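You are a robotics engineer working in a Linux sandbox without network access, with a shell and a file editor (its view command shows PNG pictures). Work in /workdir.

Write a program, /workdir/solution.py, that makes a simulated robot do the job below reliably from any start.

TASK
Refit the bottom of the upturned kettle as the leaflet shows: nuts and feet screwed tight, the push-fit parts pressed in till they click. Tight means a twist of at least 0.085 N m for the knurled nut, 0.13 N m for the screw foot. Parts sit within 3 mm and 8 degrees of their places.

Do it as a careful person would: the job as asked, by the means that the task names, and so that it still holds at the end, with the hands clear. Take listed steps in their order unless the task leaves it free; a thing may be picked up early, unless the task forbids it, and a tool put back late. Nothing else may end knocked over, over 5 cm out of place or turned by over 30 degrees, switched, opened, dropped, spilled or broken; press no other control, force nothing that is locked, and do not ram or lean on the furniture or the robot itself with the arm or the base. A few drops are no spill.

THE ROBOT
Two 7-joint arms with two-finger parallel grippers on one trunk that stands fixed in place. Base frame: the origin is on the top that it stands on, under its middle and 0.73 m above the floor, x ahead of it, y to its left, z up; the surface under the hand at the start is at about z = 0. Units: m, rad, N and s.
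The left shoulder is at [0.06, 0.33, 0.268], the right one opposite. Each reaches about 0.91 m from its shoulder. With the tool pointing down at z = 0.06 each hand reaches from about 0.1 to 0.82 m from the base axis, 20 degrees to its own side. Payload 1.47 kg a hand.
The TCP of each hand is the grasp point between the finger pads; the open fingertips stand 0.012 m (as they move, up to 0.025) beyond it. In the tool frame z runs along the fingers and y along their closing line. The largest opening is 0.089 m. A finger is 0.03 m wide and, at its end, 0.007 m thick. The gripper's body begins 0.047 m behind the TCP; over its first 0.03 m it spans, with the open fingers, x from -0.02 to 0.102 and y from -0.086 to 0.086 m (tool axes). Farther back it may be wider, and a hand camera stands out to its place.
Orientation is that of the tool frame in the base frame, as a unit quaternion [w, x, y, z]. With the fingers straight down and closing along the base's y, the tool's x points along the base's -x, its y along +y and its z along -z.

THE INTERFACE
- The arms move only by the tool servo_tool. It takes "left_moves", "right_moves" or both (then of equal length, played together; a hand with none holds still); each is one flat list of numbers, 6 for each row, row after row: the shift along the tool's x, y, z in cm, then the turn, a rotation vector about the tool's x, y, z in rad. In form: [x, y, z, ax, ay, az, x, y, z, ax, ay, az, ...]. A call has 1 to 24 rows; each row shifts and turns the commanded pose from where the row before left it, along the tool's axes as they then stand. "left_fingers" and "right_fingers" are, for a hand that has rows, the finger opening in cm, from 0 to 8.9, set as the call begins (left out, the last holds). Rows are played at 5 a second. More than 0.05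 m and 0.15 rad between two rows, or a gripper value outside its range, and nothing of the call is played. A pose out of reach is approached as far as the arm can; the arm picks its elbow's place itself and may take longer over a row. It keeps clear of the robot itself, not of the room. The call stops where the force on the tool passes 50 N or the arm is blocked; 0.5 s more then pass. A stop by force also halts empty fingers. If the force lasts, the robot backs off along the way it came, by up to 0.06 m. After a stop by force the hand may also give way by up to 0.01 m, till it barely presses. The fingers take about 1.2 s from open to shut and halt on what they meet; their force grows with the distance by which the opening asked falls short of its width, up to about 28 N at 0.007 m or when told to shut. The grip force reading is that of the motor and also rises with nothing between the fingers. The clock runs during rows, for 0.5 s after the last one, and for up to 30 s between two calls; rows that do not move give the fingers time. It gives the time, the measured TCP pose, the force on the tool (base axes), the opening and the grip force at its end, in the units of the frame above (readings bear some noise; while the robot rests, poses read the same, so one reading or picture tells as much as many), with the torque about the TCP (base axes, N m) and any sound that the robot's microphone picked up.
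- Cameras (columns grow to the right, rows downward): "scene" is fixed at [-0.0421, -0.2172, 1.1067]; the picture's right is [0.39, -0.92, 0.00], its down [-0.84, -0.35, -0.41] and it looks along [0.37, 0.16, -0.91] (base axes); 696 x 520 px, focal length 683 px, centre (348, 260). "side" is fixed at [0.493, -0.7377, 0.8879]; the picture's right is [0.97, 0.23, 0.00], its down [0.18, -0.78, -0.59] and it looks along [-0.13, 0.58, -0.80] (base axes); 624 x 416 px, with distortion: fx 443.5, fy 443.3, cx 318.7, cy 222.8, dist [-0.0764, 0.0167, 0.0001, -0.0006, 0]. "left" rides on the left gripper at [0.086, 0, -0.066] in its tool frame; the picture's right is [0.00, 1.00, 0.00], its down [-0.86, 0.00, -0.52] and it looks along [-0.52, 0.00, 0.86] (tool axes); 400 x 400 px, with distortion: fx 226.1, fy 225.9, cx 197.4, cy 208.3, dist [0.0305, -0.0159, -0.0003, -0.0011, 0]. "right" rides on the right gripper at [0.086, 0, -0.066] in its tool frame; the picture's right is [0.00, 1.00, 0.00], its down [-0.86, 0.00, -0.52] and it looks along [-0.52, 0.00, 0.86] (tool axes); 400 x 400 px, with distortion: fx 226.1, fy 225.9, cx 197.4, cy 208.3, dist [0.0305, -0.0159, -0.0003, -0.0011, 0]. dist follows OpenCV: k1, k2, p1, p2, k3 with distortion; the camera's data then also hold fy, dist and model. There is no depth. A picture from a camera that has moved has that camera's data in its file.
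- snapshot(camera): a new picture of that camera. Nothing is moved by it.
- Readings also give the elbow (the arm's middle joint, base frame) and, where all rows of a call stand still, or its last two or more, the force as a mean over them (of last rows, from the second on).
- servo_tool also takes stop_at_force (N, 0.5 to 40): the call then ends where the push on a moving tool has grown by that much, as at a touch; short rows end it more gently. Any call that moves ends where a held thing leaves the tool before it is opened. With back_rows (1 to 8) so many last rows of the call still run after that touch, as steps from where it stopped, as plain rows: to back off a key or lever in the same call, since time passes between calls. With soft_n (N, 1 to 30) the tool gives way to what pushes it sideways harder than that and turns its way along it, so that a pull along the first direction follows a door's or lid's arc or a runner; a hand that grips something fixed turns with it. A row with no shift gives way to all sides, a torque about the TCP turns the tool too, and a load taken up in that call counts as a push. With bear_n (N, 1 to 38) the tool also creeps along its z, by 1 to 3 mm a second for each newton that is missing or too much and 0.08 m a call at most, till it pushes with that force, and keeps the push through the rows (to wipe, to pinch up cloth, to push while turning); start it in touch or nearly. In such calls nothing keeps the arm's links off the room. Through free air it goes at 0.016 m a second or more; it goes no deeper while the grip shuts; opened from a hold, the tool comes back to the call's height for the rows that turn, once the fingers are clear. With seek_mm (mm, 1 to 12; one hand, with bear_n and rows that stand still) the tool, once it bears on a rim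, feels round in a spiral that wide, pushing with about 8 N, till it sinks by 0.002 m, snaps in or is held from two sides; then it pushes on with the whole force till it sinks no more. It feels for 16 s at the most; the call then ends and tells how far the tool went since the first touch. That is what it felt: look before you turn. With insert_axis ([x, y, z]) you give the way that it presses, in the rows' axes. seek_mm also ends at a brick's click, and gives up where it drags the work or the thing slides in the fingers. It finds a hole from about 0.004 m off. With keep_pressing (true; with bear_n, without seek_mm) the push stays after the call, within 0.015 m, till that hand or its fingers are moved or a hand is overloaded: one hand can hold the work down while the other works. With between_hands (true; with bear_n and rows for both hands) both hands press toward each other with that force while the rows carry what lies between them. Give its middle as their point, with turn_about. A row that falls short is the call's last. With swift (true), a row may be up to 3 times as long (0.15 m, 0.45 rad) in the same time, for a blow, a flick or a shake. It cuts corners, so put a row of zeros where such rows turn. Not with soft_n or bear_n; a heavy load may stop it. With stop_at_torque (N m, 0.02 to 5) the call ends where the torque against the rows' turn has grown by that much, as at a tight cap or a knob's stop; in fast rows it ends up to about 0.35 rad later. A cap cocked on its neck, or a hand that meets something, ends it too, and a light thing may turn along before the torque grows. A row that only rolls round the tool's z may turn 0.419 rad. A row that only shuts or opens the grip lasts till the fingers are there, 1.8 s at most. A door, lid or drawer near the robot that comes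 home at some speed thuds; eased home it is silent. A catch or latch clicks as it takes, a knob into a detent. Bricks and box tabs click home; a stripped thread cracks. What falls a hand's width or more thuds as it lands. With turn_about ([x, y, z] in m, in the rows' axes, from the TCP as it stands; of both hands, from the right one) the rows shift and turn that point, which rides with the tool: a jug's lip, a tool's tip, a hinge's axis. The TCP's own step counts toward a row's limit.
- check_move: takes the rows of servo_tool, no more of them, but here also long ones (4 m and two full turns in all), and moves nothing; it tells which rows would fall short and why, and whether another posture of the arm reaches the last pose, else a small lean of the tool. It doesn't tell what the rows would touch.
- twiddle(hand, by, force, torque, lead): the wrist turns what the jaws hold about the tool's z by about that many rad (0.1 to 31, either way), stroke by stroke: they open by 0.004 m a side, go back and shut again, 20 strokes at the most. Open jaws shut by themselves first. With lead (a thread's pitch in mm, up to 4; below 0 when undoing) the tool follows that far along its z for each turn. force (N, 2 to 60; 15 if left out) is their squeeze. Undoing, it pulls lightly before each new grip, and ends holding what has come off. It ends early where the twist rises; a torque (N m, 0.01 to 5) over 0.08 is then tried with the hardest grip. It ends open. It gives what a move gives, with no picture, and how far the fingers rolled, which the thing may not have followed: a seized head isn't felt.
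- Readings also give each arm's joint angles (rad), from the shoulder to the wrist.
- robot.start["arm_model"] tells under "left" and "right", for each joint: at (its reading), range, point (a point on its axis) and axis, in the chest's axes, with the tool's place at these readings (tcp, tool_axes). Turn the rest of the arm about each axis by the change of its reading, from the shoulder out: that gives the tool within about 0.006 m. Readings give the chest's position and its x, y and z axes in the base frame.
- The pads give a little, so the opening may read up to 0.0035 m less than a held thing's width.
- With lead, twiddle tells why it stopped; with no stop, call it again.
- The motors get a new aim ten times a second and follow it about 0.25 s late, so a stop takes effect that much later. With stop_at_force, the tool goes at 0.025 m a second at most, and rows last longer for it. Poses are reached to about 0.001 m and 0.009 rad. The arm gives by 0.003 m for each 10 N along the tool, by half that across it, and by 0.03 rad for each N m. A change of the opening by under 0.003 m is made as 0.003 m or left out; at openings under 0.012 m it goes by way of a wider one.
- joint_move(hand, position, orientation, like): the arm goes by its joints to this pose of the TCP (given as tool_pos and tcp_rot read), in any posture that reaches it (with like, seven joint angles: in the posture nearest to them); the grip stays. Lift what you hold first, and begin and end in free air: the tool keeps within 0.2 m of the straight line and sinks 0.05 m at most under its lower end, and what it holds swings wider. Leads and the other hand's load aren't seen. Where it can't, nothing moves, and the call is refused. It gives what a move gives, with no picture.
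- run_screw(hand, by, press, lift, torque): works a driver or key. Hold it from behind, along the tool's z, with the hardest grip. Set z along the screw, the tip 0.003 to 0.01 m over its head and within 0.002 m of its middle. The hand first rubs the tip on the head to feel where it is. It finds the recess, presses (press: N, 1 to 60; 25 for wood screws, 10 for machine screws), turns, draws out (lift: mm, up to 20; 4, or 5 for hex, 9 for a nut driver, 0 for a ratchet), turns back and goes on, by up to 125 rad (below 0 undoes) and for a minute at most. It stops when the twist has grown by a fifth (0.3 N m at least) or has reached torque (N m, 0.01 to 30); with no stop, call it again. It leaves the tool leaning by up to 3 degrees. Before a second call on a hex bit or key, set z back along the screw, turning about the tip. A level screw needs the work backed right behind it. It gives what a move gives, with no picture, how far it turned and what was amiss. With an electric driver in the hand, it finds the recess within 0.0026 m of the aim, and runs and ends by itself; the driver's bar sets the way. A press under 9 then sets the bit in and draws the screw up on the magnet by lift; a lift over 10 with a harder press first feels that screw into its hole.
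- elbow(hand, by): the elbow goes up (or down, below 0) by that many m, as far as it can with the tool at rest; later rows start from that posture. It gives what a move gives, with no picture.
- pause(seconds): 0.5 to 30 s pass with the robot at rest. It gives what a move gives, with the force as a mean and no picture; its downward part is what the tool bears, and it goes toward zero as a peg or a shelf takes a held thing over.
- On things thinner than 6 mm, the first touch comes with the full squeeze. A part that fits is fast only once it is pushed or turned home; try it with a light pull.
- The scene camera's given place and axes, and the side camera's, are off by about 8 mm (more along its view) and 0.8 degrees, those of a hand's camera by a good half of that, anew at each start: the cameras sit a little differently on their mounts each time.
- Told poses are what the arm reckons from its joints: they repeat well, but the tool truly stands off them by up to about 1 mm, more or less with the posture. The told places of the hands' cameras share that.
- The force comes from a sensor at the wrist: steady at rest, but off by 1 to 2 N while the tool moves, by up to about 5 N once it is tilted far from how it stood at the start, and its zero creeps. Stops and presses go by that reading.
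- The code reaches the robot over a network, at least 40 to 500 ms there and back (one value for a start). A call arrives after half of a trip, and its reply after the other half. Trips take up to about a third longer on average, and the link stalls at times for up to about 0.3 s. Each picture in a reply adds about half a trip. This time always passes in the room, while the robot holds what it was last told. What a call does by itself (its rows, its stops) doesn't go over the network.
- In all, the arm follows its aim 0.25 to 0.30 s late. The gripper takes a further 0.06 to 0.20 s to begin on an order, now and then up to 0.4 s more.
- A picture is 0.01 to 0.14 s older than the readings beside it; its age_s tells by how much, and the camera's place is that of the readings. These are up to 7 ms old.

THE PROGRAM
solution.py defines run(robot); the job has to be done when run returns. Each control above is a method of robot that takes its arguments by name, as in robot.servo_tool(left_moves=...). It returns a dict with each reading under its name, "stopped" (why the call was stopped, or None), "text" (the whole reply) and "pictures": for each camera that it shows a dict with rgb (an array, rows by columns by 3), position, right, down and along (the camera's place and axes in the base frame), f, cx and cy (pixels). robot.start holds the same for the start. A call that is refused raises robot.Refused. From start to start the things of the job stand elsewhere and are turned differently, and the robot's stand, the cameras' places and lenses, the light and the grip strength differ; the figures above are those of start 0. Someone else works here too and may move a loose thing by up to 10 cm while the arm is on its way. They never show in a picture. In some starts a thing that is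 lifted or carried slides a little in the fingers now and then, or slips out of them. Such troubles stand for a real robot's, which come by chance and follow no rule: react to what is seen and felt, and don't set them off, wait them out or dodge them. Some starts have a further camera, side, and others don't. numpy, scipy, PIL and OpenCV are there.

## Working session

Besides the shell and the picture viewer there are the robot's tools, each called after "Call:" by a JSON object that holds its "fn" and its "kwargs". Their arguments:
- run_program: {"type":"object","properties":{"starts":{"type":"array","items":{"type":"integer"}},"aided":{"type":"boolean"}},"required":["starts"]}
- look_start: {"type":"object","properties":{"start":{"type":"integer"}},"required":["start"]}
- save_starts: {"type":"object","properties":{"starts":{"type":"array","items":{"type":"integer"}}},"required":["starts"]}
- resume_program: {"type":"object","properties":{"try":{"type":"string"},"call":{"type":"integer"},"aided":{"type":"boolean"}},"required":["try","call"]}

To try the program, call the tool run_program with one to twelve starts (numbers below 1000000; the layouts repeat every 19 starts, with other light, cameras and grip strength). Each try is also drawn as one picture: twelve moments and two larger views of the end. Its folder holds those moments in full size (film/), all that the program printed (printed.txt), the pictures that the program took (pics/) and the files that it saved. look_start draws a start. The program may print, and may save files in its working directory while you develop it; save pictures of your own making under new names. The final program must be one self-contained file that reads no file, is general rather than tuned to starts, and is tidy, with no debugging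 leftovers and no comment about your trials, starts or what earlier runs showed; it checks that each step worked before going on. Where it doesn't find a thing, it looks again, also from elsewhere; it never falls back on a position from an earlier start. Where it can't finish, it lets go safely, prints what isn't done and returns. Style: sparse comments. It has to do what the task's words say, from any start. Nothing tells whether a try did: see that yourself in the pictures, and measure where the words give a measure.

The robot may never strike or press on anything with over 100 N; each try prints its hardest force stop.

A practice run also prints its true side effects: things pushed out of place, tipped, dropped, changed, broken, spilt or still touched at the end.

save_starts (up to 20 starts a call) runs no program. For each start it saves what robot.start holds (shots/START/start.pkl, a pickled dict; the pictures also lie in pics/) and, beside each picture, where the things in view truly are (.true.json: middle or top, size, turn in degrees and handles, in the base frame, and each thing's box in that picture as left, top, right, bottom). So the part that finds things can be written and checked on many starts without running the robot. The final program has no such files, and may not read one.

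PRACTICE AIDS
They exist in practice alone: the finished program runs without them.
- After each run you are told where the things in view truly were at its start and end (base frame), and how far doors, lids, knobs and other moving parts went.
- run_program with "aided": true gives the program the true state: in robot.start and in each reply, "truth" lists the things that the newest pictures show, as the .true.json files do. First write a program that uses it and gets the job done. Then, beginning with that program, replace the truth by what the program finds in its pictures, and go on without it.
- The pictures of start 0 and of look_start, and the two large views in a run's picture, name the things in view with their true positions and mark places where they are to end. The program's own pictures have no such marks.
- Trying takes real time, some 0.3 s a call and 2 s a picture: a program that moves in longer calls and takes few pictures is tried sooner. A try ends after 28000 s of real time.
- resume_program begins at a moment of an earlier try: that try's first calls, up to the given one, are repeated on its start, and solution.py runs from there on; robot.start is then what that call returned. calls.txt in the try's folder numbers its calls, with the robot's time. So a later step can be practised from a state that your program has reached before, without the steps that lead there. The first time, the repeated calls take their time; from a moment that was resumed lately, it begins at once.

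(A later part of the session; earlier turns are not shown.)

```bash
cd /workdir && cat dev/src/d_parts.py dev/src/e_see.py dev/src/f_find.py
```

```text
# ---------------------------------------------------------------- the things of the job

def ring_of_posts(d, z0, z1, cut=0):
    return [disc(d, z0, z1, 61 * np.cos(a), 61 * np.sin(a), cut) for a in np.radians([60, 180, 300])]


KETTLE_TOP = 0.1547

# The kettle's frame lies in the middle of its plate, x towards the handle.
KETTLE = shape(
    disc(143.5, -12, -1.7), disc(132, -1.7, 0),
    slab(15.4, 11.6, 0, 5, -30, 15, 3), slab(11, 7, 0, 5.1, -30, 15, 1, cut=1),
    slab(15.4, 11.6, 0, 5, -30, -15, 3), slab(11, 7, 0, 5.1, -30, -15, 1, cut=1),
    slab(21.2, 15.6, 0, 6, 56, 0, 3), slab(17.5, 11.2, 0, 6.1, 56, 0, 1, cut=1),
    disc(13.5, 0, 6, 31, 21), disc(9.2, 0, 6.1, 31, 21, cut=1), disc(21.8, 0, 2.8), disc(18.5, 0, 2.9, cut=1),
    disc(5.2, 0, 12.7, 31, -21), disc(4, 0, 23.5, 0, 35), disc(4, 0, 23.5, 0, -35),
    *ring_of_posts(10, 0, 31.5), *ring_of_posts(4.8, 31.5, 43.2))
HEATER = shape(*[disc(8, 0, 6.5, 48 * np.cos(a), 48 * np.sin(a)) for a in np.radians(np.arange(22, 340, 7))])
KETTLE_BULK = shape(disc(144, -155, -12), slab(48, 24, -140, 0, x=88),
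                    slab(208, 172, -155, -143, x=17), slab(45, 70, -155, -75, x=95))
HOLDER = shape(slab(160, 40, 0, 9.5, r=1),
               slab(17.4, 13.4, 9.5, 16, -53, 0, 3), slab(13, 9, 9.5, 16.1, -53, 0, 1, cut=1),
               slab(17.4, 13.4, 9.5, 16, 2, 0, 3), slab(13, 9, 9.5, 16.1, 2, 0, 1, cut=1),
               disc(15.2, 9.5, 16, 57), disc(11, 9.5, 16.1, 57, cut=1))
LINK = shape(slab(10, 6, 0, 8, r=1), slab(14, 12, 8, 23, r=1))
BODIES = {
    "ceramic spacer": shape(disc(12, 0, 14), disc(4.6, -1, 15, cut=1)),
    "thermal cut-out": shape(disc(17, 0, 3), disc(17.6, 3, 13)),
    "blue link": LINK, "red link": LINK,
    "steam pipe": shape(disc(12, 0, 26), disc(7, -1, 27, cut=1)),
    "pilot light": shape(disc(8, 0, 8), disc(12, 8, 22)),
    "kettle control": shape(slab(28, 86, 0, 3.7, r=7.3), disc(21.8, 3.7, 29), disc(4.6, -1, 4, 0, 35, cut=1), disc(4.6, -1, 4, 0, -35, cut=1)),
    "knurled nut": shape(disc(14, 0, 10.6), disc(4.7, -1, 12, cut=1)),
    "coupler seal": shape(disc(31, 0, 10.7), disc(22, -1, 12, cut=1)),
    "switch arm": shape(slab(51, 10, 10, 19, -10.5), slab(21, 10, 0, 19, 25.5), slab(16, 9, 0, 10, -8), slab(6, 6, 19, 25, 26)),
    "bottom cover": shape(disc(146.6, 0, 35), slab(40, 20, 35, 35.1, -12, 38), disc(35.6, 35, 44), disc(24, 20, 45, cut=1), disc(10, 30, 36, 33, -28, cut=1), *ring_of_posts(5.6, 30, 36, cut=1)),
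    "screw foot": shape(disc(18.6, 0, 12), disc(16.8, 12, 14.6)),
    "switch paddle": shape(disc(20, 0, 8), slab(19.6, 19.6, 8, 11.7, r=1.5)),
    "vent cap": shape(disc(9, 0, 5), disc(16, 5, 13.5)),
}


# ---------------------------------------------------------------- matching shapes to pictures

def hand_solids(arm):
    gap, tip = arm.opening / 2 / MM, fingertip(arm.opening) / MM
    prisms = []
    for s in (-1, 1):
        prisms += [slab(31, 7.5, tip - 14, tip, 0, s * (gap + 3.8)), slab(32, 15, tip - 42, tip - 11, 0, s * (gap + 7.6)),
                   slab(36, 34, -50, tip - 32, 0, s * (gap + 19)), slab(40, 50, -75, -25, 0, s * (gap + 25))]
    return [(arm.pose, shape(*prisms))]


class View:
    """A picture with its camera; lens corrects the told place of the camera."""

    def __init__(self, picture, lens=np.eye(4), screens=()):
        self.told = at(*picture["position"])
        self.told[:3, :3] = Rotation.from_matrix(np.array([picture["right"], picture["down"], picture["along"]]).T).as_matrix()
        self.pose = self.told @ lens
        self.focus = np.array([picture["f"], picture.get("fy", picture["f"])])
        self.centre = np.array([picture["cx"], picture["cy"]])
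        self.dist = np.array(picture.get("dist", np.zeros(5)), float)
        self.screens = list(screens)
        self.rgb = picture["rgb"].astype(np.float32)
        self.limits = np.array(self.rgb.shape[1::-1])
        self.soft = cv2.GaussianBlur(np.sqrt(self.rgb + 12) * 20, (0, 0), 0.7)
        self.slopes = np.dstack([cv2.Sobel(self.soft, cv2.CV_32F, 1 - k, k, scale=1 / 8) for k in (0, 1)])

    def pixels(self, local):
        z = np.maximum(local[..., 2], 1e-3)
        x, y = local[..., 0] / z, local[..., 1] / z
        k1, k2, p1, p2, k3 = self.dist
        r = np.minimum(x * x + y * y, 2.0)
        g = 1 + r * (k1 + r * (k2 + r * k3))
        return np.stack([x * g + 2 * p1 * x * y + p2 * (r + 2 * x * x), y * g + p1 * (r + 2 * y * y) + 2 * p2 * x * y], -1) * self.focus + self.centre

    def project(self, points):
        return self.pixels(carry(inv(self.pose), points))

    def holds(self, pixels, border=4):
        return ((pixels > border) & (pixels < self.limits - 1 - border)).all(-1)

    def rays(self, pixels):
        K = np.array([[self.focus[0], 0, self.centre[0]], [0, self.focus[1], self.centre[1]], [0, 0, 1]])
        flat = cv2.undistortPoints(np.array(pixels, float).reshape(-1, 1, 2), K, self.dist)[:, 0]
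        rays = np.c_[flat, np.ones(len(flat))] @ self.pose[:3, :3].T
        return rays / size(rays)[:, None]

    def on_level(self, pixels, z):
        rays = self.rays(pixels)
        return self.pose[:3, 3] + rays * (z - self.pose[2, 3]) / np.minimum(rays[:, 2:], -0.05)

    def sees(self, points, solids=()):
        eye = self.pose[:3, 3]
        seen = self.holds(self.project(points))
        for pose, body in [*self.screens, *solids]:
            back = inv(pose)
            seen[seen] = ~blocked(body, carry(back, points[seen]), carry(back, eye))
        return seen


def blocked(body, points, eye):
    """Whether a shape stands between points and the eye."""
    way = eye - points
    way /= size(way)[:, None]
    low, high = bounds(body)
    with np.errstate(divide="ignore", invalid="ignore"):
        a, b = (low - points) / way, (high - points) / way
    t, end = np.maximum(np.minimum(a, b).max(1), 0.7 * MM), np.maximum(a, b).min(1)
    hit = np.zeros(len(points), bool)
    for _ in range(40):
        live = np.flatnonzero((t < end) & ~hit)
        if not len(live):
            break
        d = depth(body, points[live] + way[live] * t[live, None])
        hit[live] = d < -0.05 * MM
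        t[live] += np.maximum(d, 0.7 * MM)
    return hit


def sample(image, pixels, how=cv2.INTER_LINEAR):
    flat = pixels.reshape(-1, 2).astype(np.float32)
    count = len(flat)
    grid = np.resize(flat, (count // 1000 + 1, min(count + 1, 1000), 2)) if count else np.zeros((1, 1, 2), np.float32)
    out = cv2.remap(image, grid, None, how, borderMode=cv2.BORDER_REPLICATE)
    return out.reshape((-1,) + image.shape[2:])[:count].reshape(pixels.shape[:-1] + image.shape[2:])


def outline(prism, spacing):
    x, y, hx, hy, r = prism[:5]
    points, normals = [], []
    for i, corner in enumerate(np.array([(1, 1), (-1, 1), (-1, -1), (1, -1)]) * (hx - r, hy - r)):
        count = max(int(round(r * np.pi / 2 / spacing)), 3 if hx == hy == r else 0)
        angle = (i + (np.arange(count) + 0.5) / max(count, 1)) * np.pi / 2
        out = np.c_[np.cos(angle), np.sin(angle)]
        side = np.round([np.cos((i + 1) * np.pi / 2), np.sin((i + 1) * np.pi / 2)])
        run = corner * (2 * np.abs(side) - 2)
        count = int(np.ceil(size(run) / spacing))
        points += [corner + out * r, corner + side * r + run * ((np.arange(count) + 0.5) / max(count, 1))[:, None]]
        normals += [out, np.tile(side, (count, 1))]
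    return np.vstack(points) + (x, y), np.vstack(normals)


def edges(body, eye, spacing):
    """Points and directions of the rims and flanks of a shape that show from the eye."""
    points, along = [], []
    for prism in body:
        x, y, hx, hy, r, z0, z1, cut = prism
        step = spacing * (1 + min(hx, hy) / 0.04)
        rim, out = outline(prism, step)
        for z in {z0, z1, *([h for h in body[body[:, 7] == 0, 5:7].ravel() if z0 < h < z1] if cut else [])}:
            points.append(np.c_[rim, np.full(len(rim), z)])
            along.append(np.c_[-out[:, 1], out[:, 0], np.zeros(len(rim))])
        corners = np.array([(x + a * (hx - r), y + b * (hy - r)) for a in (-1, 1) for b in (-1, 1)]) - eye[:2]
        if cut or size(corners).min() <= r:
            continue
        middle = np.arctan2(y - eye[1], x - eye[0])
        angle, half = wrap(np.arctan2(corners[:, 1], corners[:, 0]) - middle), np.arcsin(r / size(corners))
        heights = np.arange(z0 + step / 2, z1, step)
        for s in (-1, 1):
            j = np.argmax(s * angle + half)
            a = middle + angle[j] + s * half[j]
            flank = eye[:2] + size(corners[j]) * np.cos(half[j]) * np.array([np.cos(a), np.sin(a)])
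            points.append(np.c_[np.tile(flank, (len(heights), 1)), heights])
            along.append(np.tile(UP, (len(heights), 1)))
    points, along = np.vstack(points), np.vstack(along)
    keep = np.abs(depth(body, points)) < 0.06 * MM
    keep[keep] = ~blocked(body, points[keep], eye)
    return points[keep], along[keep]


def shown_edges(view, body, pose, others=()):
    eye = carry(inv(pose), view.pose[:3, 3])
    points, along = edges(body, eye, 2.2 * size(eye) / view.focus[0])
    seen = view.sees(carry(pose, points), others)
    return points[seen], along[seen]


def across(view, pose, points, along):
    """Pixels of edge points and the directions across the edges there."""
    pixels = view.project(carry(pose, points))
    run = view.project(carry(pose, points + along * 1e-4)) - pixels
    return pixels, run[..., ::-1] * (1, -1) / (size(run)[..., None] + 1e-9)


def edge_scores(view, poses, points, along):
    """How well the edges of a shape show in the picture, from 0 to 1, for each pose."""
    if not len(points):
        return np.zeros(len(poses))
    pixels, normals = across(view, poses, points, along)
    slopes = np.stack([sample(view.slopes[..., k:k + 3], pixels) for k in (0, 3)], -1)
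    strong = size((slopes * normals[..., None, :]).sum(-1))
    wrong = size((slopes * normals[..., None, ::-1] * (1, -1)).sum(-1))
    net = np.maximum(strong - wrong, 0) * view.holds(pixels)
    return (net / (net + 8)).mean(-1)


def nearest_edges(view, pixels, normals, reach):
    steps = np.arange(-reach - 1, reach + 1.01, 0.5)
    line = pixels[:, None] + normals[:, None] * steps[:, None]
    side = normals[:, None, ::-1] * (1, -1)
    profile = sum(sample(view.soft, line + k * side, cv2.INTER_CUBIC) for k in (-1, 0, 1)) / 3
    slope, steps = size(profile[:, 2:] - profile[:, :-2]), steps[1:-1]
    peaks = slope[:, 1:-1] * ((slope[:, 1:-1] >= slope[:, 2:]) & (slope[:, 1:-1] >= slope[:, :-2]))
    i, j = np.arange(len(pixels)), (peaks * np.exp(-1.4 * (steps[1:-1] / reach) ** 2)).argmax(1) + 1
    a, b, c = slope[i, j - 1], slope[i, j], slope[i, j + 1]
    offset = steps[j] + 0.25 * np.clip((a - c) / np.minimum(a - 2 * b + c, -1e-6), -1, 1)
    return offset, np.clip((peaks[i, j - 1] - 2.5) / 18, 0, 1)


def nudged(pose, step):
    """Shifts a pose and turns it about its own origin, both along the base's axes."""
    out = spin(*step[3:]) @ pose
    out[:3, 3] = pose[:3, 3] + step[:3]
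    return out


FLAT = np.array([(1, 0, 0, 0, 0, 0), (0, 1, 0, 0, 0, 0), (0, 0, 0, 0, 0, 1)], float)


def refine(views, body, pose, freedom=FLAT, others=(), reaches=(3, 2, 1.5, 1.5), lens=None):
    """Fits a pose to the edges in pictures. Returns it, the share of edges that agree, and the lens if one is fitted too."""
    scale = np.where(size(freedom[:, :3]) > 0.5, 1e-4, 1e-4 / size(np.subtract(*bounds(body))) * 2)
    agree = 0.0
    for count, reach in enumerate(reaches):
        if count % 2 == 0:
            shown = [shown_edges(view, body, pose, others) for view in views]
        rows, errors, weights = [], [], []
        for view, (points, along) in zip(views, shown):
            pixels, normals = across(view, pose, points, along)
            offset, weight = nearest_edges(view, pixels, normals, reach)
            tried = [inv(view.pose) @ nudged(pose, step) for step in freedom * scale[:, None]]
            if lens is not None:
                tried += [inv(view.pose @ frame(step[:3], step[3:])) @ pose for step in LENS_STEPS]
            rows.append(((view.pixels(carry(np.array(tried), points)) - pixels) * normals).sum(-1).T)
            errors.append(offset)
            weights.append(weight)
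        J, error, weight = np.vstack(rows), np.concatenate(errors), np.concatenate(weights)
        if len(error) < 8:
            return pose, 0.0, lens
        step = np.zeros(J.shape[1])
        for width in (reach / 2, reach / 3, 0.5, 0.4):
            left = error - J @ step
            w = weight / (1 + (left / width) ** 2)
            step = np.linalg.solve(J.T @ (J * w[:, None]) + 2e-3 * np.eye(len(step)), J.T @ (w * error))
        agree = np.mean((np.abs(error - J @ step) < 0.8) * np.minimum(3 * weight, 1))
        pose = nudged(pose, (step[:len(scale)] * scale) @ freedom)
        if lens is not None:
            change = step[len(scale):] @ LENS_STEPS
            lens = lens @ frame(change[:3], change[3:])
            for view in views:
                view.pose = view.told @ lens
    return pose, agree, lens


LENS_STEPS = np.diag([1e-4] * 3 + [5e-4] * 3)


def search(views, body, pose, steps, others=()):
    """The best of the poses that lie these steps away."""
    poses = np.tile(pose, (len(steps), 1, 1))
    poses[:, :3, :3] = Rotation.from_rotvec(steps[:, 3:]).as_matrix() @ pose[:3, :3]
    poses[:, :3, 3] += steps[:, :3]
    scores = sum(edge_scores(view, poses, *shown_edges(view, body, pose, others)) for view in views)
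    return poses[scores.argmax()]


def grid(freedom, *spans):
    """All steps of (extent, spacing) along each freedom."""
    ranges = [np.arange(-round(extent / step), round(extent / step) + 1) * step for extent, step in spans]
    return np.array(list(itertools.product(*ranges))) @ freedom[:len(spans)]


# ---------------------------------------------------------------- finding the big things

CELL = 2.5 * MM


def level_cells(middle, reach, z):
    """A square of points on a level; rows run along the middle's x, columns along its y."""
    steps = np.arange(-reach, reach, CELL)
    x, y = np.meshgrid(steps, steps, indexing="ij")
    return carry(middle, np.dstack([x, y, np.full_like(x, z)]))


def grain(view, cells, knee=6.0):
    """The edges that a picture shows on a level, as complex numbers with the angle of the slope doubled."""
    pixels = view.project(cells)
    plan = cv2.GaussianBlur(sample(view.soft, pixels), (0, 0), 1)
    slope = np.gradient(plan, axis=0) + 1j * np.gradient(plan, axis=1)
    doubled = (slope ** 2).sum(-1)
    return doubled / (np.abs(doubled) + knee ** 2) * view.holds(pixels)


def spot_kettle(view):
    """The kettle's pose from one picture, and how well it fits."""
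    cells = level_cells(at(0.45), 0.5, KETTLE_TOP)
    field = grain(view, cells)
    x, y = np.mgrid[-32:33, -32:33] * CELL
    ring = np.exp(2j * np.arctan2(y, x)) * (np.abs(np.hypot(x, y) - 0.07) < 0.005)
    votes = cv2.filter2D(field.real.copy(), -1, ring.real.copy()) + cv2.filter2D(field.imag.copy(), -1, ring.imag.copy())
    pose = at(*cells.reshape(-1, 3)[votes.argmax()])
    towards = view.pose[:3, 3] - pose[:3, 3]
    free = np.vstack([FLAT[:2], np.r_[towards / size(towards), 0, 0, 0], FLAT[2]])
    pose = search([view], KETTLE[:2], pose, grid(free, (0.006, 0.0015), (0.006, 0.0015), (0.018, 0.006)))
    turned = [search([view], KETTLE, pose @ at(yaw=yaw), grid(FLAT[::-1], (0.14, 0.035))) for yaw in np.arange(20) * 18 * DEG]
    turned.sort(key=lambda T: -edge_scores(view, T[None], *shown_edges(view, KETTLE, T))[0])
    return max((refine([view], KETTLE, T, free)[:2] for T in turned[:3]), key=lambda fit: fit[1])
```

```bash
cd /workdir && cat dev/x_common.py dev/x_phys.py
```

```text
import pickle, time
KET = at(0.40485, -0.12038, 0.1547, -np.pi / 2)
def room0(b, cover=True):
    b.room += [(at(0, 0.505 + 0.5), shape(slab(4000, 1000, 0, 2000))), (at(0.785 + 0.5), shape(slab(1000, 4000, 0, 2000)))]
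    L = at(0.5755, 0.167, 0, 0.035)
    b.room += [(L @ spin(y=29 * DEG), shape(slab(60, 430, 0, 305, x=28))), (L, shape(slab(130, 430, 0, 120, x=130)))]
    posts = [disc(10, 0, 44, 61 * np.cos(a), 61 * np.sin(a)) for a in np.radians([60, 180, 300])]
    b.ket = [(KET, shape(disc(144, -155, 0), slab(60, 24, -140, 2, x=85), slab(210, 175, -155, -143, x=17), slab(45, 70, -155, -75, x=95), *posts))]
    b.room += b.ket
    b.room += [(at(0.279, 0.127), shape(slab(42, 168, 0, 14)))]
    if cover: b.room += [(at(0.434, -0.388), shape(disc(148, 0, 45)))]
def shot(b, arm, name, wait=True, cam=None):
    if wait: b.call('pause', seconds=0.5)
    cam = cam or arm.name
    p = b.robot.snapshot(camera=cam)['pictures'][cam]
    d = dict(p); d['state'] = {k: v for k, v in b.reply.items() if k not in ('pictures', 'text')}
    pickle.dump(d, open(name + '.pkl', 'wb')); cv2.imwrite(name + '.png', p['rgb'][:, :, ::-1])
    return p
def eye_pose(target, dist, yaw, pitch):
    """camera looks at target from dist; pitch 0 = straight down, 31 deg = tool vertical"""
    T = at(*target, yaw) @ spin(y=31.2 * DEG - pitch) @ DOWN
    axis = T[:3, :3] @ np.array([-0.5176, 0, 0.8556])
    return moved(T, -axis * dist - T[:3, :3] @ CAMERA)
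def log(b, arm, tag=''):
    r = b.reply
    print(tag, r['time_s'], arm.name[0], (arm.pose[:3, 3] * 1000).round(1), 'w', round(r[arm.name + '_gripper_width'] * 1000, 1), 'g', r[arm.name + '_gripper_force'], 'F', arm.force, 'M', arm.torque, '|', r['stopped'], '|', {k: v for k, v in r.items() if not k.startswith(('left_', 'right_', 'chest', 'time', 'text', 'pictures', 'stopped', 'truth', 'arm_model'))})

WHERE = {'ceramic spacer': [at(.23, .23), at(.296, -.007)], 'thermal cut-out': [at(.3413, .0335)], 'steam pipe': [at(.4003, .0357)],
         'kettle control': [at(.5048, .1357, 0, -36 * DEG)], 'knurled nut': [at(.2293, .1729), at(.601, -.087)], 'coupler seal': [at(.18, -.408)],
         'bottom cover': [at(.4338, -.3885, 0, 106.4 * DEG)], 'screw foot': [at(.2567, -.1209), at(.442, .061), at(.546, -.153)],
         'switch paddle': [at(.1396, .1338, 0, 155.5 * DEG)], 'vent cap': [at(.2846, -.0683)]}
HOLD = at(.2794, .1232, 0, 87.9 * DEG)
def hand(w):
    return np.vstack([finger_balls(w), palm_balls(w) + (0, 0, 0, .004)])
class X(Body):
    def __init__(s, robot):
        super().__init__(robot); room0(s, cover=False); s.things = {}; s.n = 0; s.plan_parking()
        s.fine = [(KET, KETTLE), (KET, HEATER), (KET, KETTLE_BULK), (HOLD, HOLDER)]
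    def solids(s): return s.room + list(s.things.values())
    def close(s, skip): return [o for o in s.room if o is not s.ket[0]] + s.fine + [v for k, v in s.things.items() if k != skip]
    def truth(s, name, near):
        t = [t for t in s.robot.snapshot(camera='scene').get('truth', []) if t['name'] == name]
        return min(t, key=lambda t: size(np.array(t['centre'][:2]) - near[:2, 3])) if t else None
    def choose(s, arms, goals, w, skip, rise, back=None):
        out = []
        B = hand(w); G = np.array(goals)
        gap = np.min([clearance(s.close(skip), carry(moved(G, UP * rise * k), B[:, :3]), B[:, 3]) for k in (0, .25, .5, 1)], 0)
        H = moved(G, UP * rise)
        for arm in arms:
            Q, cost = s.postures(arm, H, w, [G])
            cost = cost + 400 * np.maximum(0.006 - gap, 0) + np.where(gap < 0, np.inf, 0) + np.where(s.gaps(arm, Q, w)[1] < .008, np.inf, 0)
            j = cost.argmin(); out.append((cost[j], arm, G[j], H[j], Q[j], gap[j]))
        c, arm, G, H, Q, gap = min(out, key=lambda o: o[0]); print('choose', arm.name, round(c, 2), 'gap', round(gap * 1000, 1))
        if not np.isfinite(c): raise Trouble('no grasp')
        return arm, G, H, Q
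    def pick(s, key, width, tipz, yaws, arms=None):
        name = key[0]; P = s.things[key][0]; w = width + 0.012
        for k in range(3):
            arm, G, H, Q = s.choose(arms or s.arms, [P @ at(x=-.008 * (name == "switch arm"), z=tipz + fingertip(width), yaw=y) @ DOWN for y in yaws], w, key, 0.045)
            s.park(s.other(arm)); s.fingers(arm, w); s.travel(arm, H, Q); s.n += 1
            shot(s, arm, f'p{s.n}_look'); t = s.truth(name, P)
            if t is None or size(np.array(t['centre'][:2]) - P[:2, 3]) < .003 or name == 'vent cap' or size(np.array(t['centre'][:2]) - P[:2, 3]) > .11: break
            print('MOVED', t); P = at(*t['centre'][:2], P[2, 3], t['yaw'] * DEG); s.things[key] = (P, s.things[key][1])
        s.slide(arm, moved(G, UP * .006)); s.slide(arm, G, rest=1); s.settle(arm, G); log(s, arm, 'at'); print(' err', ((arm.pose - G)[:3, 3] * 1000).round(2))
        s.fingers(arm, 0); log(s, arm, 'grip'); grip = inv(arm.pose) @ P; grip[1, 3] -= (inv(G) @ s.things[key][0])[1, 3] * 0 + grip[1, 3] - (inv(G) @ P)[1, 3]
        shot(s, arm, f'p{s.n}_grip'); s.slide(arm, H); log(s, arm, 'lift'); shot(s, arm, f'p{s.n}_lift')
        body = s.things.pop(key)[1]; lo, hi = bounds(body); arm.load = np.r_[carry(grip, (lo + hi) / 2), size(hi - lo) / 2][None]
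        if size(hi - lo) > .06: arm.load = np.array([np.r_[carry(grip, (x, y, .012)), .016] for x in (lo[0] + .01, 0, hi[0] - .01) for y in (lo[1] + .01, 0, hi[1] - .01)])
        return arm, grip, body
    def bring(s, arm, grip, seat, yaws, entry, off=(0, 0, 0)):
        arm, G, H, Q = s.choose([arm], [seat @ at(yaw=y) @ inv(grip) for y in yaws], arm.opening + 0.007, None, max(entry + .012, .062 - (seat[2, 3] - KET[2, 3])))
        s.travel(arm, H, Q); shot(s, arm, f'p{s.n}_high')
        H2 = moved(G, UP * (entry + .008) + off); s.slide(arm, H2, rest=1); s.settle(arm, H2); log(s, arm, 'hover'); shot(s, arm, f'p{s.n}_hover')
        return moved(G, off), H
    def h(s, arm, G, tag):
        log(s, arm, f'{tag} d={((arm.pose - G)[:3, 3] * 1000).round(1)}')
    def leave(s, arm, H, key, seat, body):
        s.fingers(arm, arm.opening + .008); s.slide(arm, H); arm.load = np.zeros((0, 4)); s.things[key] = (seat, body); shot(s, arm, f'p{s.n}_done')
        print('TRUE', s.truth(key[0], seat), 'seat', seat[:3, 3].round(4))
    def stock(s):
        for name, L in WHERE.items():
            for i, P in enumerate(L): s.things[name, i] = (P, BODIES[name])
        s.things['switch arm', 0] = (at(.394, .155, .005, -126 * DEG) @ spin(x=np.pi / 2) @ at(z=-.0125), BODIES['switch arm'])
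        s.things['red link', 0] = (at(.4587, .261, .006, 5 * DEG) @ spin(x=np.pi / 2) @ at(z=-.0115), LINK)
        s.things['blue link', 0] = (at(.329, .298, .006, 57 * DEG) @ spin(x=np.pi / 2) @ at(z=-.0115), LINK)
        s.things['pilot light', 0] = (at(.111, -.1032, .006, 267 * DEG) @ spin(x=np.pi / 2) @ at(z=-.012), BODIES['pilot light'])
ROUND = np.arange(24) * 15 * DEG
Z6 = np.zeros(6)
LENS = {'left': frame((.00296, .00074, -.00101), np.radians([-.18, -.29, -.19])), 'right': frame((-.00032, -.00621, .00397), np.radians([.27, .11, .81]))}
def look(b, arm, name):
    return View(shot(b, arm, name), LENS[arm.name], hand_solids(arm))
def kettle(b, arm, name, others=()):
    v = look(b, arm, name)
    P = search([v], KETTLE, KET, grid(FLAT, (.004, .001), (.004, .001), (.03, .015)), others)
    P, a, _ = refine([v], KETTLE, P, others=others); print('kettle', (P[:3, 3] * 1000).round(1), round(heading(P) / DEG, 1), round(a, 2))
    return P
def heard(b):
    return [l for l in b.reply['text'].split('\n') if not l.startswith(('left', 'right', 'chest', 'time_s', 'stopped'))]
def press(b, arm, G, top, step=6, n=14):
    inward = (arm.base - arm.pose[:3, 3]) * (1, 1, 0); inward /= size(inward)
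    for k in range(n):
        F = arm.force - b.bias
        if F[2] > top - 1.5: break
        more = min(step, top - F[2])
        d = -UP * more * 0.3 * MM + inward * more * 0.06 * MM + F * (1, 1, 0) * 0.12 * MM
        b.play(arm, [np.r_[100 * d @ arm.pose[:3, :3], 0, 0, 0]]); b.h(arm, G, 'press'); h = heard(b)
        if h: print('   HEARD', h)

def locate(b, arm, key, name, span=.005, yaw=.25):
    P, body = b.things[key]; v = look(b, arm, name)
    C = P @ at(*np.mean(bounds(body), 0)); shift = inv(C) @ P
    bd = body.copy(); m = np.mean(bounds(body), 0); bd[:, :2] -= m[:2]; bd[:, 5:7] -= m[2]
    C = search([v], bd, C, grid(FLAT, (span, .001), (span, .001), (yaw, .06)))
    C, a, _ = refine([v], bd, C); P2 = C @ shift
    print('locate', key, (C[:3, 3] * 1000).round(1), 'moved', round(apart(P, P2) * 1000, 1), 'turn', (turn_of(P2 @ inv(P)) / DEG).round(1), 'agree', round(a, 2))
    b.things[key] = (P2, body); return P2
def tilted(P, h, width, beta=35 * DEG, m=.0018):
    """grasp in the part's frame for a lying part"""
    up = P[2, :3]; phi = np.arctan2(up[1], up[0]); print('up', up.round(2))
    c = (-h + m + PAD * np.cos(beta), 0, m + PAD * np.sin(beta))
    return at(yaw=phi) @ at(*c) @ spin(y=beta) @ at(yaw=np.pi) @ DOWN @ at(z=-fingertip(width))
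def stand_up(b, key, h, width, spot, arms=None, beta=35 * DEG):
    P, body = b.things[key]; w = min(width + .014, .0885)
    g = tilted(P, h, width, beta)
    arm, G, H, Q = b.choose(arms or b.arms, [P @ g], w, key, 0.04)
    print('tool axes', G[:3, :3].round(2).T)
    b.park(b.other(arm)); b.fingers(arm, w); b.travel(arm, H, Q); b.n += 1
    P = locate(b, arm, key, f's{b.n}_look'); G = P @ g
    b.slide(arm, moved(G, UP * .012)); P = locate(b, arm, key, f's{b.n}_near', .002, .1); G = P @ g
    b.slide(arm, G, step=.005, rest=1, stop_at_force=8); b.h(arm, G, 'at'); b.settle(arm, G); b.h(arm, G, 'at')
    b.fingers(arm, 0); log(b, arm, 'grip'); grip = inv(arm.pose) @ P; shot(b, arm, f's{b.n}_grip')
    b.slide(arm, moved(arm.pose, UP * .05)); shot(b, arm, f's{b.n}_lift'); b.things.pop(key)
    arm.load = np.r_[carry(grip, np.mean(bounds(body), 0)), .014][None]
    _, G, H, Q = b.choose([arm], [at(*spot, 0, y) @ inv(grip) for y in ROUND], w, None, .05)
    b.travel(arm, H, Q); shot(b, arm, f's{b.n}_high')
    b.settle(arm, moved(G, UP * .006)); b.h(arm, G, 'hover'); shot(b, arm, f's{b.n}_hover')
    b.slide(arm, moved(G, -UP * .003), step=.002, stop_at_force=3); b.h(arm, G, 'touch'); shot(b, arm, f's{b.n}_touch')
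    b.fingers(arm, w); b.h(arm, G, 'open'); shot(b, arm, f's{b.n}_open')
    b.slide(arm, H); arm.load = np.zeros((0, 4)); b.things[key] = (G @ grip, body)
    locate(b, arm, key, f's{b.n}_stand', .003, .12); print('TRUE', b.truth(key[0], G @ grip))
    return arm
def fit(b, key, width, tipz, yaws, seat_local, seat_yaws, entry, top=36, arms=None):
    arm, grip, body = b.pick(key, width, tipz, yaws, arms)
    seat = b.K @ seat_local
    G, H = b.bring(arm, grip, seat, seat_yaws, entry); yaw = inv(seat) @ G
    b.K = kettle(b, arm, f'p{b.n}_k', [(arm.pose @ grip, body)]); seat = b.K @ seat_local; G = seat @ yaw
    b.settle(arm, moved(G, UP * (entry + .003))); b.bias = arm.force; b.h(arm, G, 'hover'); shot(b, arm, f'p{b.n}_hover2')
    b.slide(arm, moved(G, -UP * .002), step=.003, stop_at_force=5); b.h(arm, G, 'down')
    if top: press(b, arm, G, top, n=22)
    shot(b, arm, f'p{b.n}_pressed'); print(b.truth(key[0], seat))
    ease(b, arm, G)
    b.leave(arm, H, key, G @ grip, body)
def ease(b, arm, G):
    for k in range(8):
        F = arm.force - b.bias
        if F[2] < 3: break
        inward = (arm.base - arm.pose[:3, 3]) * (1, 1, 0); inward /= size(inward)
        d = UP * F[2] * 0.4 * MM - inward * F[2] * 0.07 * MM + F * (1, 1, 0) * 0.12 * MM
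        b.play(arm, [np.r_[100 * d @ arm.pose[:3, :3], 0, 0, 0]]); b.h(arm, G, 'ease')
def resumed(robot, done):
    b = X(robot); b.stock(); b.K = at(.404, -.119, .1547, -np.pi / 2)
    for key in done: b.things[key] = (b.K @ SEAT[key], BODIES[key[0]])
    return b
SEAT = {('ceramic spacer', 0): at(0, .035), ('ceramic spacer', 1): at(0, -.035), ('thermal cut-out', 0): at(), ('steam pipe', 0): at(.031, -.021),
        ('blue link', 0): at(-.03, .015), ('red link', 0): at(-.03, -.015), ('pilot light', 0): at(.031, .021), ('kettle control', 0): at(z=.014),
        ('knurled nut', 0): at(0, .035, .0177), ('knurled nut', 1): at(0, -.035, .0177), ('coupler seal', 0): at(z=.0177), ('switch arm', 0): at(.064),
        ('bottom cover', 0): at(), ('screw foot', 0): at(-.061, 0, .035), ('screw foot', 1): at(.0305, .0528, .035), ('screw foot', 2): at(.0305, -.0528, .035),
        ('switch paddle', 0): at(.09, 0, .019), ('vent cap', 0): at(.033, -.028, .03)}
KEYS = list(SEAT)
def relocate(b, key, width, h, spot, turn):
    P, body = b.things[key]; C = carry(P, (0, 0, .015)); a = heading(P, 2); w = width + .012
    arm, G, H, Q = b.choose(b.arms, [at(C[0], C[1], .0018 + fingertip(width), a + y) @ DOWN for y in (0, np.pi)], w, key, .04)
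    b.park(b.other(arm)); b.fingers(arm, w); b.travel(arm, H, Q); b.n += 1; g = inv(P) @ G
    P = locate(b, arm, key, f'r{b.n}_look'); G = P @ g
    b.slide(arm, G, step=.01, rest=1); b.settle(arm, G); b.fingers(arm, 0); log(b, arm, 'grip'); b.slide(arm, H); b.things.pop(key)
    G2 = at(*spot) @ spin(z=turn - a) @ at(-C[0], -C[1]) @ G
    b.travel(arm, moved(G2, UP * .04)); b.slide(arm, moved(G2, UP * .004)); b.slide(arm, G2, step=.003, stop_at_force=3); b.h(arm, G2, 'down'); b.fingers(arm, w)
    b.slide(arm, moved(G2, UP * .04)); b.things[key] = (G2 @ inv(g), body); locate(b, arm, key, f'r{b.n}_after')
def text(b): print('   ', [l for l in heard(b)], b.reply['stopped']) if heard(b) else 0
def screw(b, arm, P, tipz, width, yaw0, sweep, pitch, z, strokes=45, name=''):
    """P: axis frame; z: present height of the part's foot over its seat"""
    w = width + .007
    def pose(z, yaw): return P @ at(z=z + tipz + fingertip(width), yaw=yaw) @ DOWN
    n = int(np.ceil(sweep / .4)); total = 0
    for k in range(strokes):
        A = pose(z, yaw0 + sweep / 2)
        ch = inv(arm.pose) @ A; roll = turn_of(ch)[2] if k == 0 else wrap(turn_of(ch)[2] + sweep) - sweep
        m = max(int(np.ceil(abs(roll) / .4)), 1)
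        fix = turn_of(ch @ spin(z=-roll))
        rows = [np.r_[100 * ch[:3, 3], fix]] if 0 else []
        b.play(arm, [Z6] + [[0, 0, 0, 0, 0, roll / m]] * m, w); b.settle(arm, A); before = arm.pose.copy(); m0 = arm.torque[2]
        drop = pitch * sweep / 2 / np.pi
        b.play(arm, [Z6] + [[0, 0, 0, 0, 0, sweep / n]] * n, 0, stop_at_torque=.1)
        turned = wrap(turn_of(inv(before) @ arm.pose)[2] - sweep / 2) + sweep / 2; total += turned; z = max(z - pitch * turned / 2 / np.pi, 0)
        b.h(arm, A, f'stroke {k} {total / 2 / np.pi:.2f} z {z * 1000:.1f}')
        if k % 4 == 0 and name: print(b.truth(name, P)['foot_top_z'] if b.truth(name, P) else None)
        if b.reply['stopped']:
            for j in range(10):
                if arm.torque[2] - m0 > .17: break
                b.play(arm, [0, 0, 0, 0, 0, .08]); b.h(arm, A, 'slow'); text(b)
                if j > 2 and arm.torque[2] - m0 < .04: break
            if arm.torque[2] - m0 > .14: break
    b.fingers(arm, w); b.slide(arm, moved(arm.pose, UP * .04))
def shift(b, key, width, spot, arms=None):
    P, body = b.things[key]; w = width + .012
    gs = [at(yaw=y) @ at(0, 0, .002) @ spin(y=s * 30 * DEG) @ at(-s * (PAD - .002)) @ at(yaw=f) @ DOWN @ at(z=-fingertip(width)) for y in ROUND for s in (1,) for f in (0, np.pi)]
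    arm, G, H, Q = b.choose(arms or b.arms, [P @ g for g in gs], w, key, .04); g = inv(P) @ G
    b.park(b.other(arm)); b.fingers(arm, w); b.travel(arm, H, Q); b.n += 1
    t = b.truth(key[0], P); print(t); shot(b, arm, f'r{b.n}_look')
    if t and size(np.array(t['centre'][:2]) - P[:2, 3]) > .004:
        b.things[key] = (at(*t['centre'][:2]), body); print('MOVED'); return
    b.slide(arm, G, step=.01, rest=1); b.settle(arm, G); b.fingers(arm, 0); log(b, arm, 'grip'); shot(b, arm, f'r{b.n}_grip'); b.slide(arm, H); b.things.pop(key)
    _, G, H, Q = b.choose([arm], [at(*spot, 0, y) @ g for y in ROUND], w, None, .04)
    b.travel(arm, H, Q); b.slide(arm, moved(G, UP * .004)); b.slide(arm, moved(G, -UP * .002), step=.003, stop_at_force=3); b.h(arm, G, 'down'); b.fingers(arm, w)
    b.slide(arm, H); b.things[key] = (G @ inv(g), body); locate(b, arm, key, f'r{b.n}_after'); print(b.truth(key[0], G))
def press(b, arm, G, top, step=9, n=25, floor=8):
    inward = (arm.base - arm.pose[:3, 3]) * (1, 1, 0); inward /= size(inward); start = arm.pose[:3, 3].copy(); lean = (arm.force - b.bias)[2]
    for k in range(n):
        F = arm.force - b.bias
        if F[2] > top - 2: break
        more = min(step, top - F[2])
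        d = -UP * more * 0.4 * MM + inward * (F[2] + more - lean) * 0.06 * MM + (F * 0.12 * MM + 0.3 * (start - arm.pose[:3, 3])) * (1, 1, 0); lean = F[2] + more
        b.play(arm, [np.r_[100 * d @ arm.pose[:3, :3], 0, 0, 0]]); b.h(arm, G, 'press'); h = b.reply.get('heard')
        if h: print('   HEARD', h); return True
```

```bash
cd /workdir && cat dev/lab.py dev/mont.py dev/b.sh dev/build.sh dev/pr.sh dev/fake.py; ls runs runs/030_start0 | head -80; ls pics start0 start0/pics shots/0 shots/0/pics; nproc; free -g
```

```text
import os;os.environ.setdefault('OMP_NUM_THREADS','1');os.environ.setdefault('OPENBLAS_NUM_THREADS','1')
import glob,pickle,time,sys,json
for _f in sorted(glob.glob('/workdir/dev/src/*.py')): exec(compile(open(_f).read(),_f,'exec'))
sys.path.insert(0,'/workdir/dev')
from mont import mont
def load(f): return pickle.load(open(f,'rb'))
CAL0=dict(zip(('left','right'),load('/workdir/dev/cal0.pkl')))
class Snap: pass
def state(p):
    st=p['state'];h=min(('left','right'),key=lambda h:size(np.array(st[h+'_tool_pos'])-p['position']));a=Snap();w,x,y,z=st[h+'_tcp_rot']
    a.name=h;a.pose=at(*st[h+'_tool_pos']);a.pose[:3,:3]=Rotation.from_quat([x,y,z,w]).as_matrix();a.opening=min(st[h+'_gripper_width'],.0889);return a
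def view0(f,cal=CAL0):
    p=load(f);a=state(p);v=View(p,cal[a.name],hand_solids(a));v.arm=a;return v
def draw(v,items,zoom=3,crop=None,centre=None):
    im=cv2.resize(np.uint8(v.rgb[:,:,::-1]),None,fx=zoom,fy=zoom,interpolation=cv2.INTER_CUBIC);allp=[]
    for k,(pose,body) in enumerate(items):
        uv=v.project(carry(pose,shown_edges(v,body,pose,[o for j,o in enumerate(items) if j!=k])[0]));allp.append(uv)
        for u in uv: cv2.circle(im,tuple(int(a*16) for a in (u+.5)*zoom-.5),13,[(0,255,0),(0,255,255),(255,0,255)][k%3],-1,cv2.LINE_AA,4)
    if crop:
        if centre is None: centre=(allp[0].min(0)+allp[0].max(0))/2 if len(allp[0]) else (200,200)
        c=np.clip(centre,crop/2,400-crop/2).astype(int)-crop//2; im=im[c[1]*zoom:(c[1]+crop)*zoom,c[0]*zoom:(c[0]+crop)*zoom]
    return im
KET=at(0.40485,-0.12038,0.1547,-np.pi/2)
def show(T): return f'{(T[:3,3]*1000).round(2)} yaw {heading(T)/DEG:.2f}'
STARTS=list(range(19))+[19,22,27,1008,5003]
def sviews(i):
    s=load(f'/workdir/shots/{i}/start.pkl');out=[]
    for h in('left','right'):
        p=dict(s['pictures'][h]);p['state']=s;a=state(p);v=View(p,screens=hand_solids(a));v.arm=a;out.append(v)
    return out
import cv2,numpy as np,sys
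def mont(files,cols=4,size=450,crop=None,gamma=0.75,out='/tmp/a.png'):
    L=[]
    for f in files:
        a=cv2.imread(f) if isinstance(f,str) else f
        if crop: a=a[crop[1]:crop[3],crop[0]:crop[2]]
        a=(255*(a/255.)**gamma).astype(np.uint8)
        a=cv2.resize(a,(size,int(size*a.shape[0]/a.shape[1])),interpolation=cv2.INTER_CUBIC)
        if isinstance(f,str): cv2.putText(a,f.split('/')[-1][:-4],(4,14),0,0.5,(0,255,0),1)
        L.append(a)
    while len(L)%cols: L.append(np.zeros_like(L[0]))
    cv2.imwrite(out,np.vstack([np.hstack(L[i:i+cols]) for i in range(0,len(L),cols)]))
if __name__=='__main__':
    import argparse
    p=argparse.ArgumentParser();p.add_argument('f',nargs='+');p.add_argument('-c',type=int,default=4);p.add_argument('-s',type=int,default=450);p.add_argument('-k',type=str);p.add_argument('-g',type=float,default=0.75);p.add_argument('-o',default='/tmp/a.png')
    a=p.parse_args();mont(a.f,a.c,a.s,eval(a.k) if a.k else None,a.g,a.o)
#!/bin/bash
cd /workdir/dev; ./build.sh src/a_geo.py src/b_arm.py src/c_move.py src/d_parts.py src/e_see.py x_common.py x_phys.py "$@"
#!/bin/bash
# build.sh [extra files...] : concatenates the sources into solution.py
cd /workdir/dev
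cat "$@" > /workdir/solution.py
python3 -m py_compile /workdir/solution.py && rm -rf /workdir/__pycache__; wc -l /workdir/solution.py
#!/bin/bash
# prints the log of the newest run
d=$(ls -dt /workdir/runs/*/ | head -1); echo $d; grep -vE "^(left_|right_|chest|time_s|left joints|right joints)" $d/printed.txt | sed "s/| {.*//; s/| None//; s/ [lr] \[[^]]*\]//; s/'size': \[[^]]*\], //" | cut -c1-${1:-170}
"""Kinematic stand-in for the robot: checks the planning without the simulator."""
import pickle,numpy as np,sys,time
from scipy.spatial.transform import Rotation
class Fake:
    class Refused(Exception): pass
    def __init__(s,S,start):
        s.S=S;s.start=pickle.load(open(f'/workdir/shots/{start}/start.pkl','rb'));s.st=dict(s.start);s.arms={h:S['Arm'](h,s.start) for h in('left','right')};s.n=0
    def put(s,h,q):
        T=s.arms[h].tool(np.array([q]))[0];x,y,z,w=Rotation.from_matrix(T[:3,:3]).as_quat()
        s.st.update({h+'_joint angles':list(q),h+'_tool_pos':list(T[:3,3]),h+'_tcp_rot':[w,x,y,z]});s.st['time_s']+=2;s.n+=1;return dict(s.st)
    def joint_move(s,hand,position,orientation,like): return s.put(hand,like)
    def pause(s,seconds): return dict(s.st)
    def snapshot(s,camera): return s.start
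    def twiddle(s,**k): return dict(s.st)
    def servo_tool(s,**k):
        for h in('left','right'):
            if h+'_moves' in k:
                a=s.arms[h];q=np.array([s.st[h+'_joint angles']]);T=a.tool(q)[0]
                for r in np.reshape(k[h+'_moves'],(-1,6)): T=T@s.S['frame'](r[:3]/100,r[3:]);q=a.solve(T[None],q)[0]
                s.put(h,q[0])
                if h+'_fingers' in k: s.st[h+'_gripper_width']=k[h+'_fingers']/100
        return dict(s.st)
if __name__=='__main__':
    import os;os.makedirs('/tmp/fake',exist_ok=True);os.chdir('/tmp/fake')
    S={};exec(open('/workdir/solution.py').read(),S);f=Fake(S,0);t=time.time();S['run'](f);print(f.n,'moves',time.time()-t)
runs:
002_start0
003_start0
005_start0
006_start0
007_start0
008_start0
009_start0
010_start0
011_start0
012_start0
013_start0
014_start0
015_start0
016_start0
017_start0
018_start0
019_start0
020_start0
021_start0
022_start0
023_start0
024_start0
025_start0
026_start0
027_start0
028_start0
029_start0
030_start0

runs/030_start0:
c_done.pkl
c_done.png
calls.txt
film.png
p1_done.pkl
p1_done.png
p1_grip.pkl
p1_grip.png
p1_high.pkl
p1_high.png
p1_hover.pkl
p1_hover.png
p1_hover2.pkl
p1_hover2.png
p1_k.pkl
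p1_k.png
p1_lift.pkl
p1_lift.png
p1_look.pkl
p1_look.png
p1_pressed.pkl
p1_pressed.png
p3_done.pkl
p3_done.png
p3_grip.pkl
p3_grip.png
p3_high.pkl
p3_high.png
p3_hover.pkl
p3_hover.png
p3_hover2.pkl
p3_hover2.png
p3_k.pkl
p3_k.png
p3_lift.pkl
p3_lift.png
p3_look.pkl
p3_look.png
p3_pressed.pkl
p3_pressed.png
printed.txt
r2_after.pkl
r2_after.png
r2_grip.pkl
r2_grip.png
r2_look.pkl
r2_look.png
solution.py
pics:

shots/0:
pics
start.pkl

shots/0/pics:
000_left.json
000_left.png
000_left.true.json
000_right.json
000_right.png
000_right.true.json
000_scene.json
000_scene.png
000_scene.true.json
000_side.json
000_side.png
000_side.true.json

start0:
pics

start0/pics:
000_left.json
000_left.png
000_right.json
000_right.png
000_scene.json
000_scene.png
000_side.json
000_side.png
2
               total        used        free      shared  buff/cache   available
Mem:               3           0           3           0           0           3
Swap:              0           0           0
```

```bash
cd /workdir && for f in x7 x9 x10 x11 x12; do echo "=== $f"; cat dev/$f.py; done
```

```text
=== x7

def toppress(b, key, top, height, arms=None):
    P = b.K @ SEAT[key]
    arm, G, H, Q = b.choose(arms or b.arms, [P @ at(z=height + fingertip(0), yaw=y) @ DOWN for y in ROUND], 0, key, .04)
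    b.park(b.other(arm)); b.fingers(arm, 0); b.travel(arm, H, Q); b.settle(arm, moved(G, UP * .009)); b.bias = arm.force
    b.slide(arm, moved(G, -UP * .002), step=.003, stop_at_force=4); b.h(arm, G, 'down')
    press(b, arm, G, top, step=10, n=12); ease(b, arm, G); b.slide(arm, H); print(b.truth(key[0], P))
def run(robot):
    b = resumed(robot, KEYS[:8]); arm = b.arms[1]; R = [arm]
    b.K = kettle(b, arm, 'k0'); print(b.truth('steam pipe', b.K))
    toppress(b, ('red link', 0), 36, .023, R)
    key = ('steam pipe', 0)
    toppress(b, key, 14, .026, R)
    b.K = kettle(b, arm, 'k1'); P = b.K @ SEAT[key]
    arm, G, H, Q = b.choose(R, [P @ at(z=.018 + fingertip(.012), yaw=y) @ DOWN for y in ROUND], .02, key, .04)
    b.fingers(arm, .02); b.travel(arm, H, Q)
    for off in ((0, 0), (.001, 0), (-.001, 0), (0, .001), (0, -.001)):
        b.slide(arm, G, rest=1); b.settle(arm, G); b.fingers(arm, 0); b.h(arm, G, 'grip')
        U = moved(G, (*off, .009)); b.slide(arm, U, step=.002, rest=1); b.h(arm, G, 'up'); t = b.truth(key[0], P); print(off, t['centre'], t['tilt'])
        b.fingers(arm, .02); t = b.truth(key[0], P); print('  let go', t['centre'], t['tilt'])
    b.slide(arm, H)
    key = ('knurled nut', 1)
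    arm, grip, body = b.pick(key, .014, .003, ROUND, R)
    G, H = b.bring(arm, grip, b.K @ SEAT[key], ROUND, .007); yaw = inv(b.K @ SEAT[key]) @ G
    b.K = kettle(b, arm, 'k2', [(arm.pose @ grip, body)]); G = b.K @ SEAT[key] @ yaw
    print('tool yaw in kettle', heading(inv(b.K) @ G) / DEG)
    b.settle(arm, moved(G, UP * .010)); b.bias = arm.force; b.h(arm, G, 'hover'); shot(b, arm, 'nut_hover')
    b.slide(arm, moved(G, -UP * .002), step=.003, stop_at_force=4); b.h(arm, G, 'down'); press(b, arm, G, 6); shot(b, arm, 'nut_down'); print(b.truth(key[0], G))
=== x9

def run(robot):
    b = resumed(robot, KEYS[:8] + [('knurled nut', 1)]); arm = b.arms[1]; R = [arm]
    b.K = kettle(b, arm, 'k0')
    key = ('knurled nut', 1); P = b.K @ SEAT[key]
    T = P @ at(z=.0035 + fingertip(.0135), yaw=np.pi * 1.5 + .58) @ DOWN
    b.fingers(arm, .021); b.travel(arm, moved(T, UP * .04)); b.slide(arm, T, rest=1)
    screw(b, arm, P, .003, .0135, np.pi * 1.5, 1.16, .0007, .0003, name=key[0])
    key = ('coupler seal', 0)
    t = b.truth(key[0], b.things[key][0]); print(t)
    if t: b.things[key] = (at(*t['centre'][:2]), BODIES[key[0]])
    if size(b.things[key][0][:2, 3] - (.18, -.408)) < .02: shift(b, key, .031, (.27, -.22))
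    fit(b, key, .031, .004, ROUND, SEAT[key], ROUND, .027, top=30)
    key = ('switch arm', 0); body = BODIES[key[0]]; arm = b.arms[0]
    b.park(b.arms[1]); b.travel(arm, eye_pose((.394, .155, 0), .16, 0, 20 * DEG)); v = look(b, arm, 'arm0'); best = []
    for s in (1, -1):
        for y in (0, np.pi):
            C = at(.394, .155, .005, -126 * DEG + y) @ spin(x=s * np.pi / 2) @ at(z=-.0125)
            C = search([v], body, C, grid(FLAT, (.005, .001), (.005, .001), (.1, .05))); C, a, _ = refine([v], body, C); print(s, y, a); best.append((a, C))
    b.things[key] = (max(best, key=lambda t: t[0])[1], body)
    print(b.things[key][0].round(3))
=== x10

def run(robot):
    b = resumed(robot, KEYS[:8] + [('knurled nut', 1)]); arm = b.arms[0]; key = ('coupler seal', 0)
    b.K = at(.4053, -.1221, .1547, -90.6 * DEG); seat = b.K @ SEAT[key]
    G = seat @ at(z=.0107 + fingertip(.0245), yaw=heading(inv(seat) @ arm.pose) + np.pi) @ DOWN
    b.slide(arm, moved(G, UP * .034)); b.fingers(arm, .0245); b.settle(arm, moved(G, UP * .031)); b.bias = arm.force; b.h(arm, G, 'hover'); shot(b, arm, 'hover')
    b.slide(arm, G, step=.002, stop_at_force=3); b.h(arm, G, 'down'); shot(b, arm, 'down'); print(b.truth(key[0], seat))
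    for k in range(8):
        press(b, arm, G, 12, step=4, n=3); print(b.truth(key[0], seat))
        if arm.force[2] < 3: b.slide(arm, G, step=.002, stop_at_force=3); b.h(arm, G, 'down')
    shot(b, arm, 'pressed')
=== x11

def run(robot):
    b = resumed(robot, KEYS[:8] + [('knurled nut', 1), ('coupler seal', 0)]); arm = b.arms[0]; key = ('coupler seal', 0)
    b.K = at(.4053, -.1221, .1547, -90.6 * DEG); seat = b.K @ SEAT[key]
    G = seat @ at(z=.0107 + fingertip(.0245), yaw=heading(inv(seat) @ arm.pose) + np.pi) @ DOWN; b.bias = np.zeros(3)
    press(b, arm, G, 36); print(b.truth(key[0], seat)); ease(b, arm, G); b.slide(arm, moved(G, UP * .05)); shot(b, arm, 'seal_done'); print(b.truth(key[0], seat))
    key = ('switch arm', 0); body = BODIES[key[0]]
    b.travel(arm, eye_pose((.394, .155, 0), .16, 0, 20 * DEG)); v = look(b, arm, 'arm0'); best = []
    for s in (1, -1):
        for y in (0, np.pi):
            C = at(.394, .155, .005, -126 * DEG + y) @ spin(x=s * np.pi / 2) @ at(z=-.0125)
            C = search([v], body, C, grid(FLAT, (.005, .001), (.005, .001), (.1, .05))); C, a, _ = refine([v], body, C); print(s, y, a); best.append((a, C))
    b.things[key] = (max(best, key=lambda t: t[0])[1], body)
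    print(b.things[key][0].round(4))
=== x12
DONE = KEYS[:8] + [('knurled nut', 1), ('coupler seal', 0), ('switch arm', 0), ('bottom cover', 0), ('screw foot', 0)]
def run(robot):
    b = resumed(robot, DONE); arm = b.arms[1]
    key = ('bottom cover', 0); b.K = locate(b, arm, key, 'c_done', .004, .05)
    b.fine = [(b.K, KETTLE_BULK), (b.K, KETTLE), (HOLD, HOLDER)]
    global kettle
    def kettle(b, arm, name, others): return locate(b, arm, ('bottom cover', 0), name, .002, .03)
    fit(b, ('switch paddle', 0), .02, .003, np.arange(4) * np.pi / 2, SEAT['switch paddle', 0], np.arange(4) * np.pi / 2, .008, top=30)
    shift(b, ('vent cap', 0), .016, (.24, -.22))
    fit(b, ('vent cap', 0), .016, .007, ROUND, SEAT['vent cap', 0], ROUND, .007, top=30)
```

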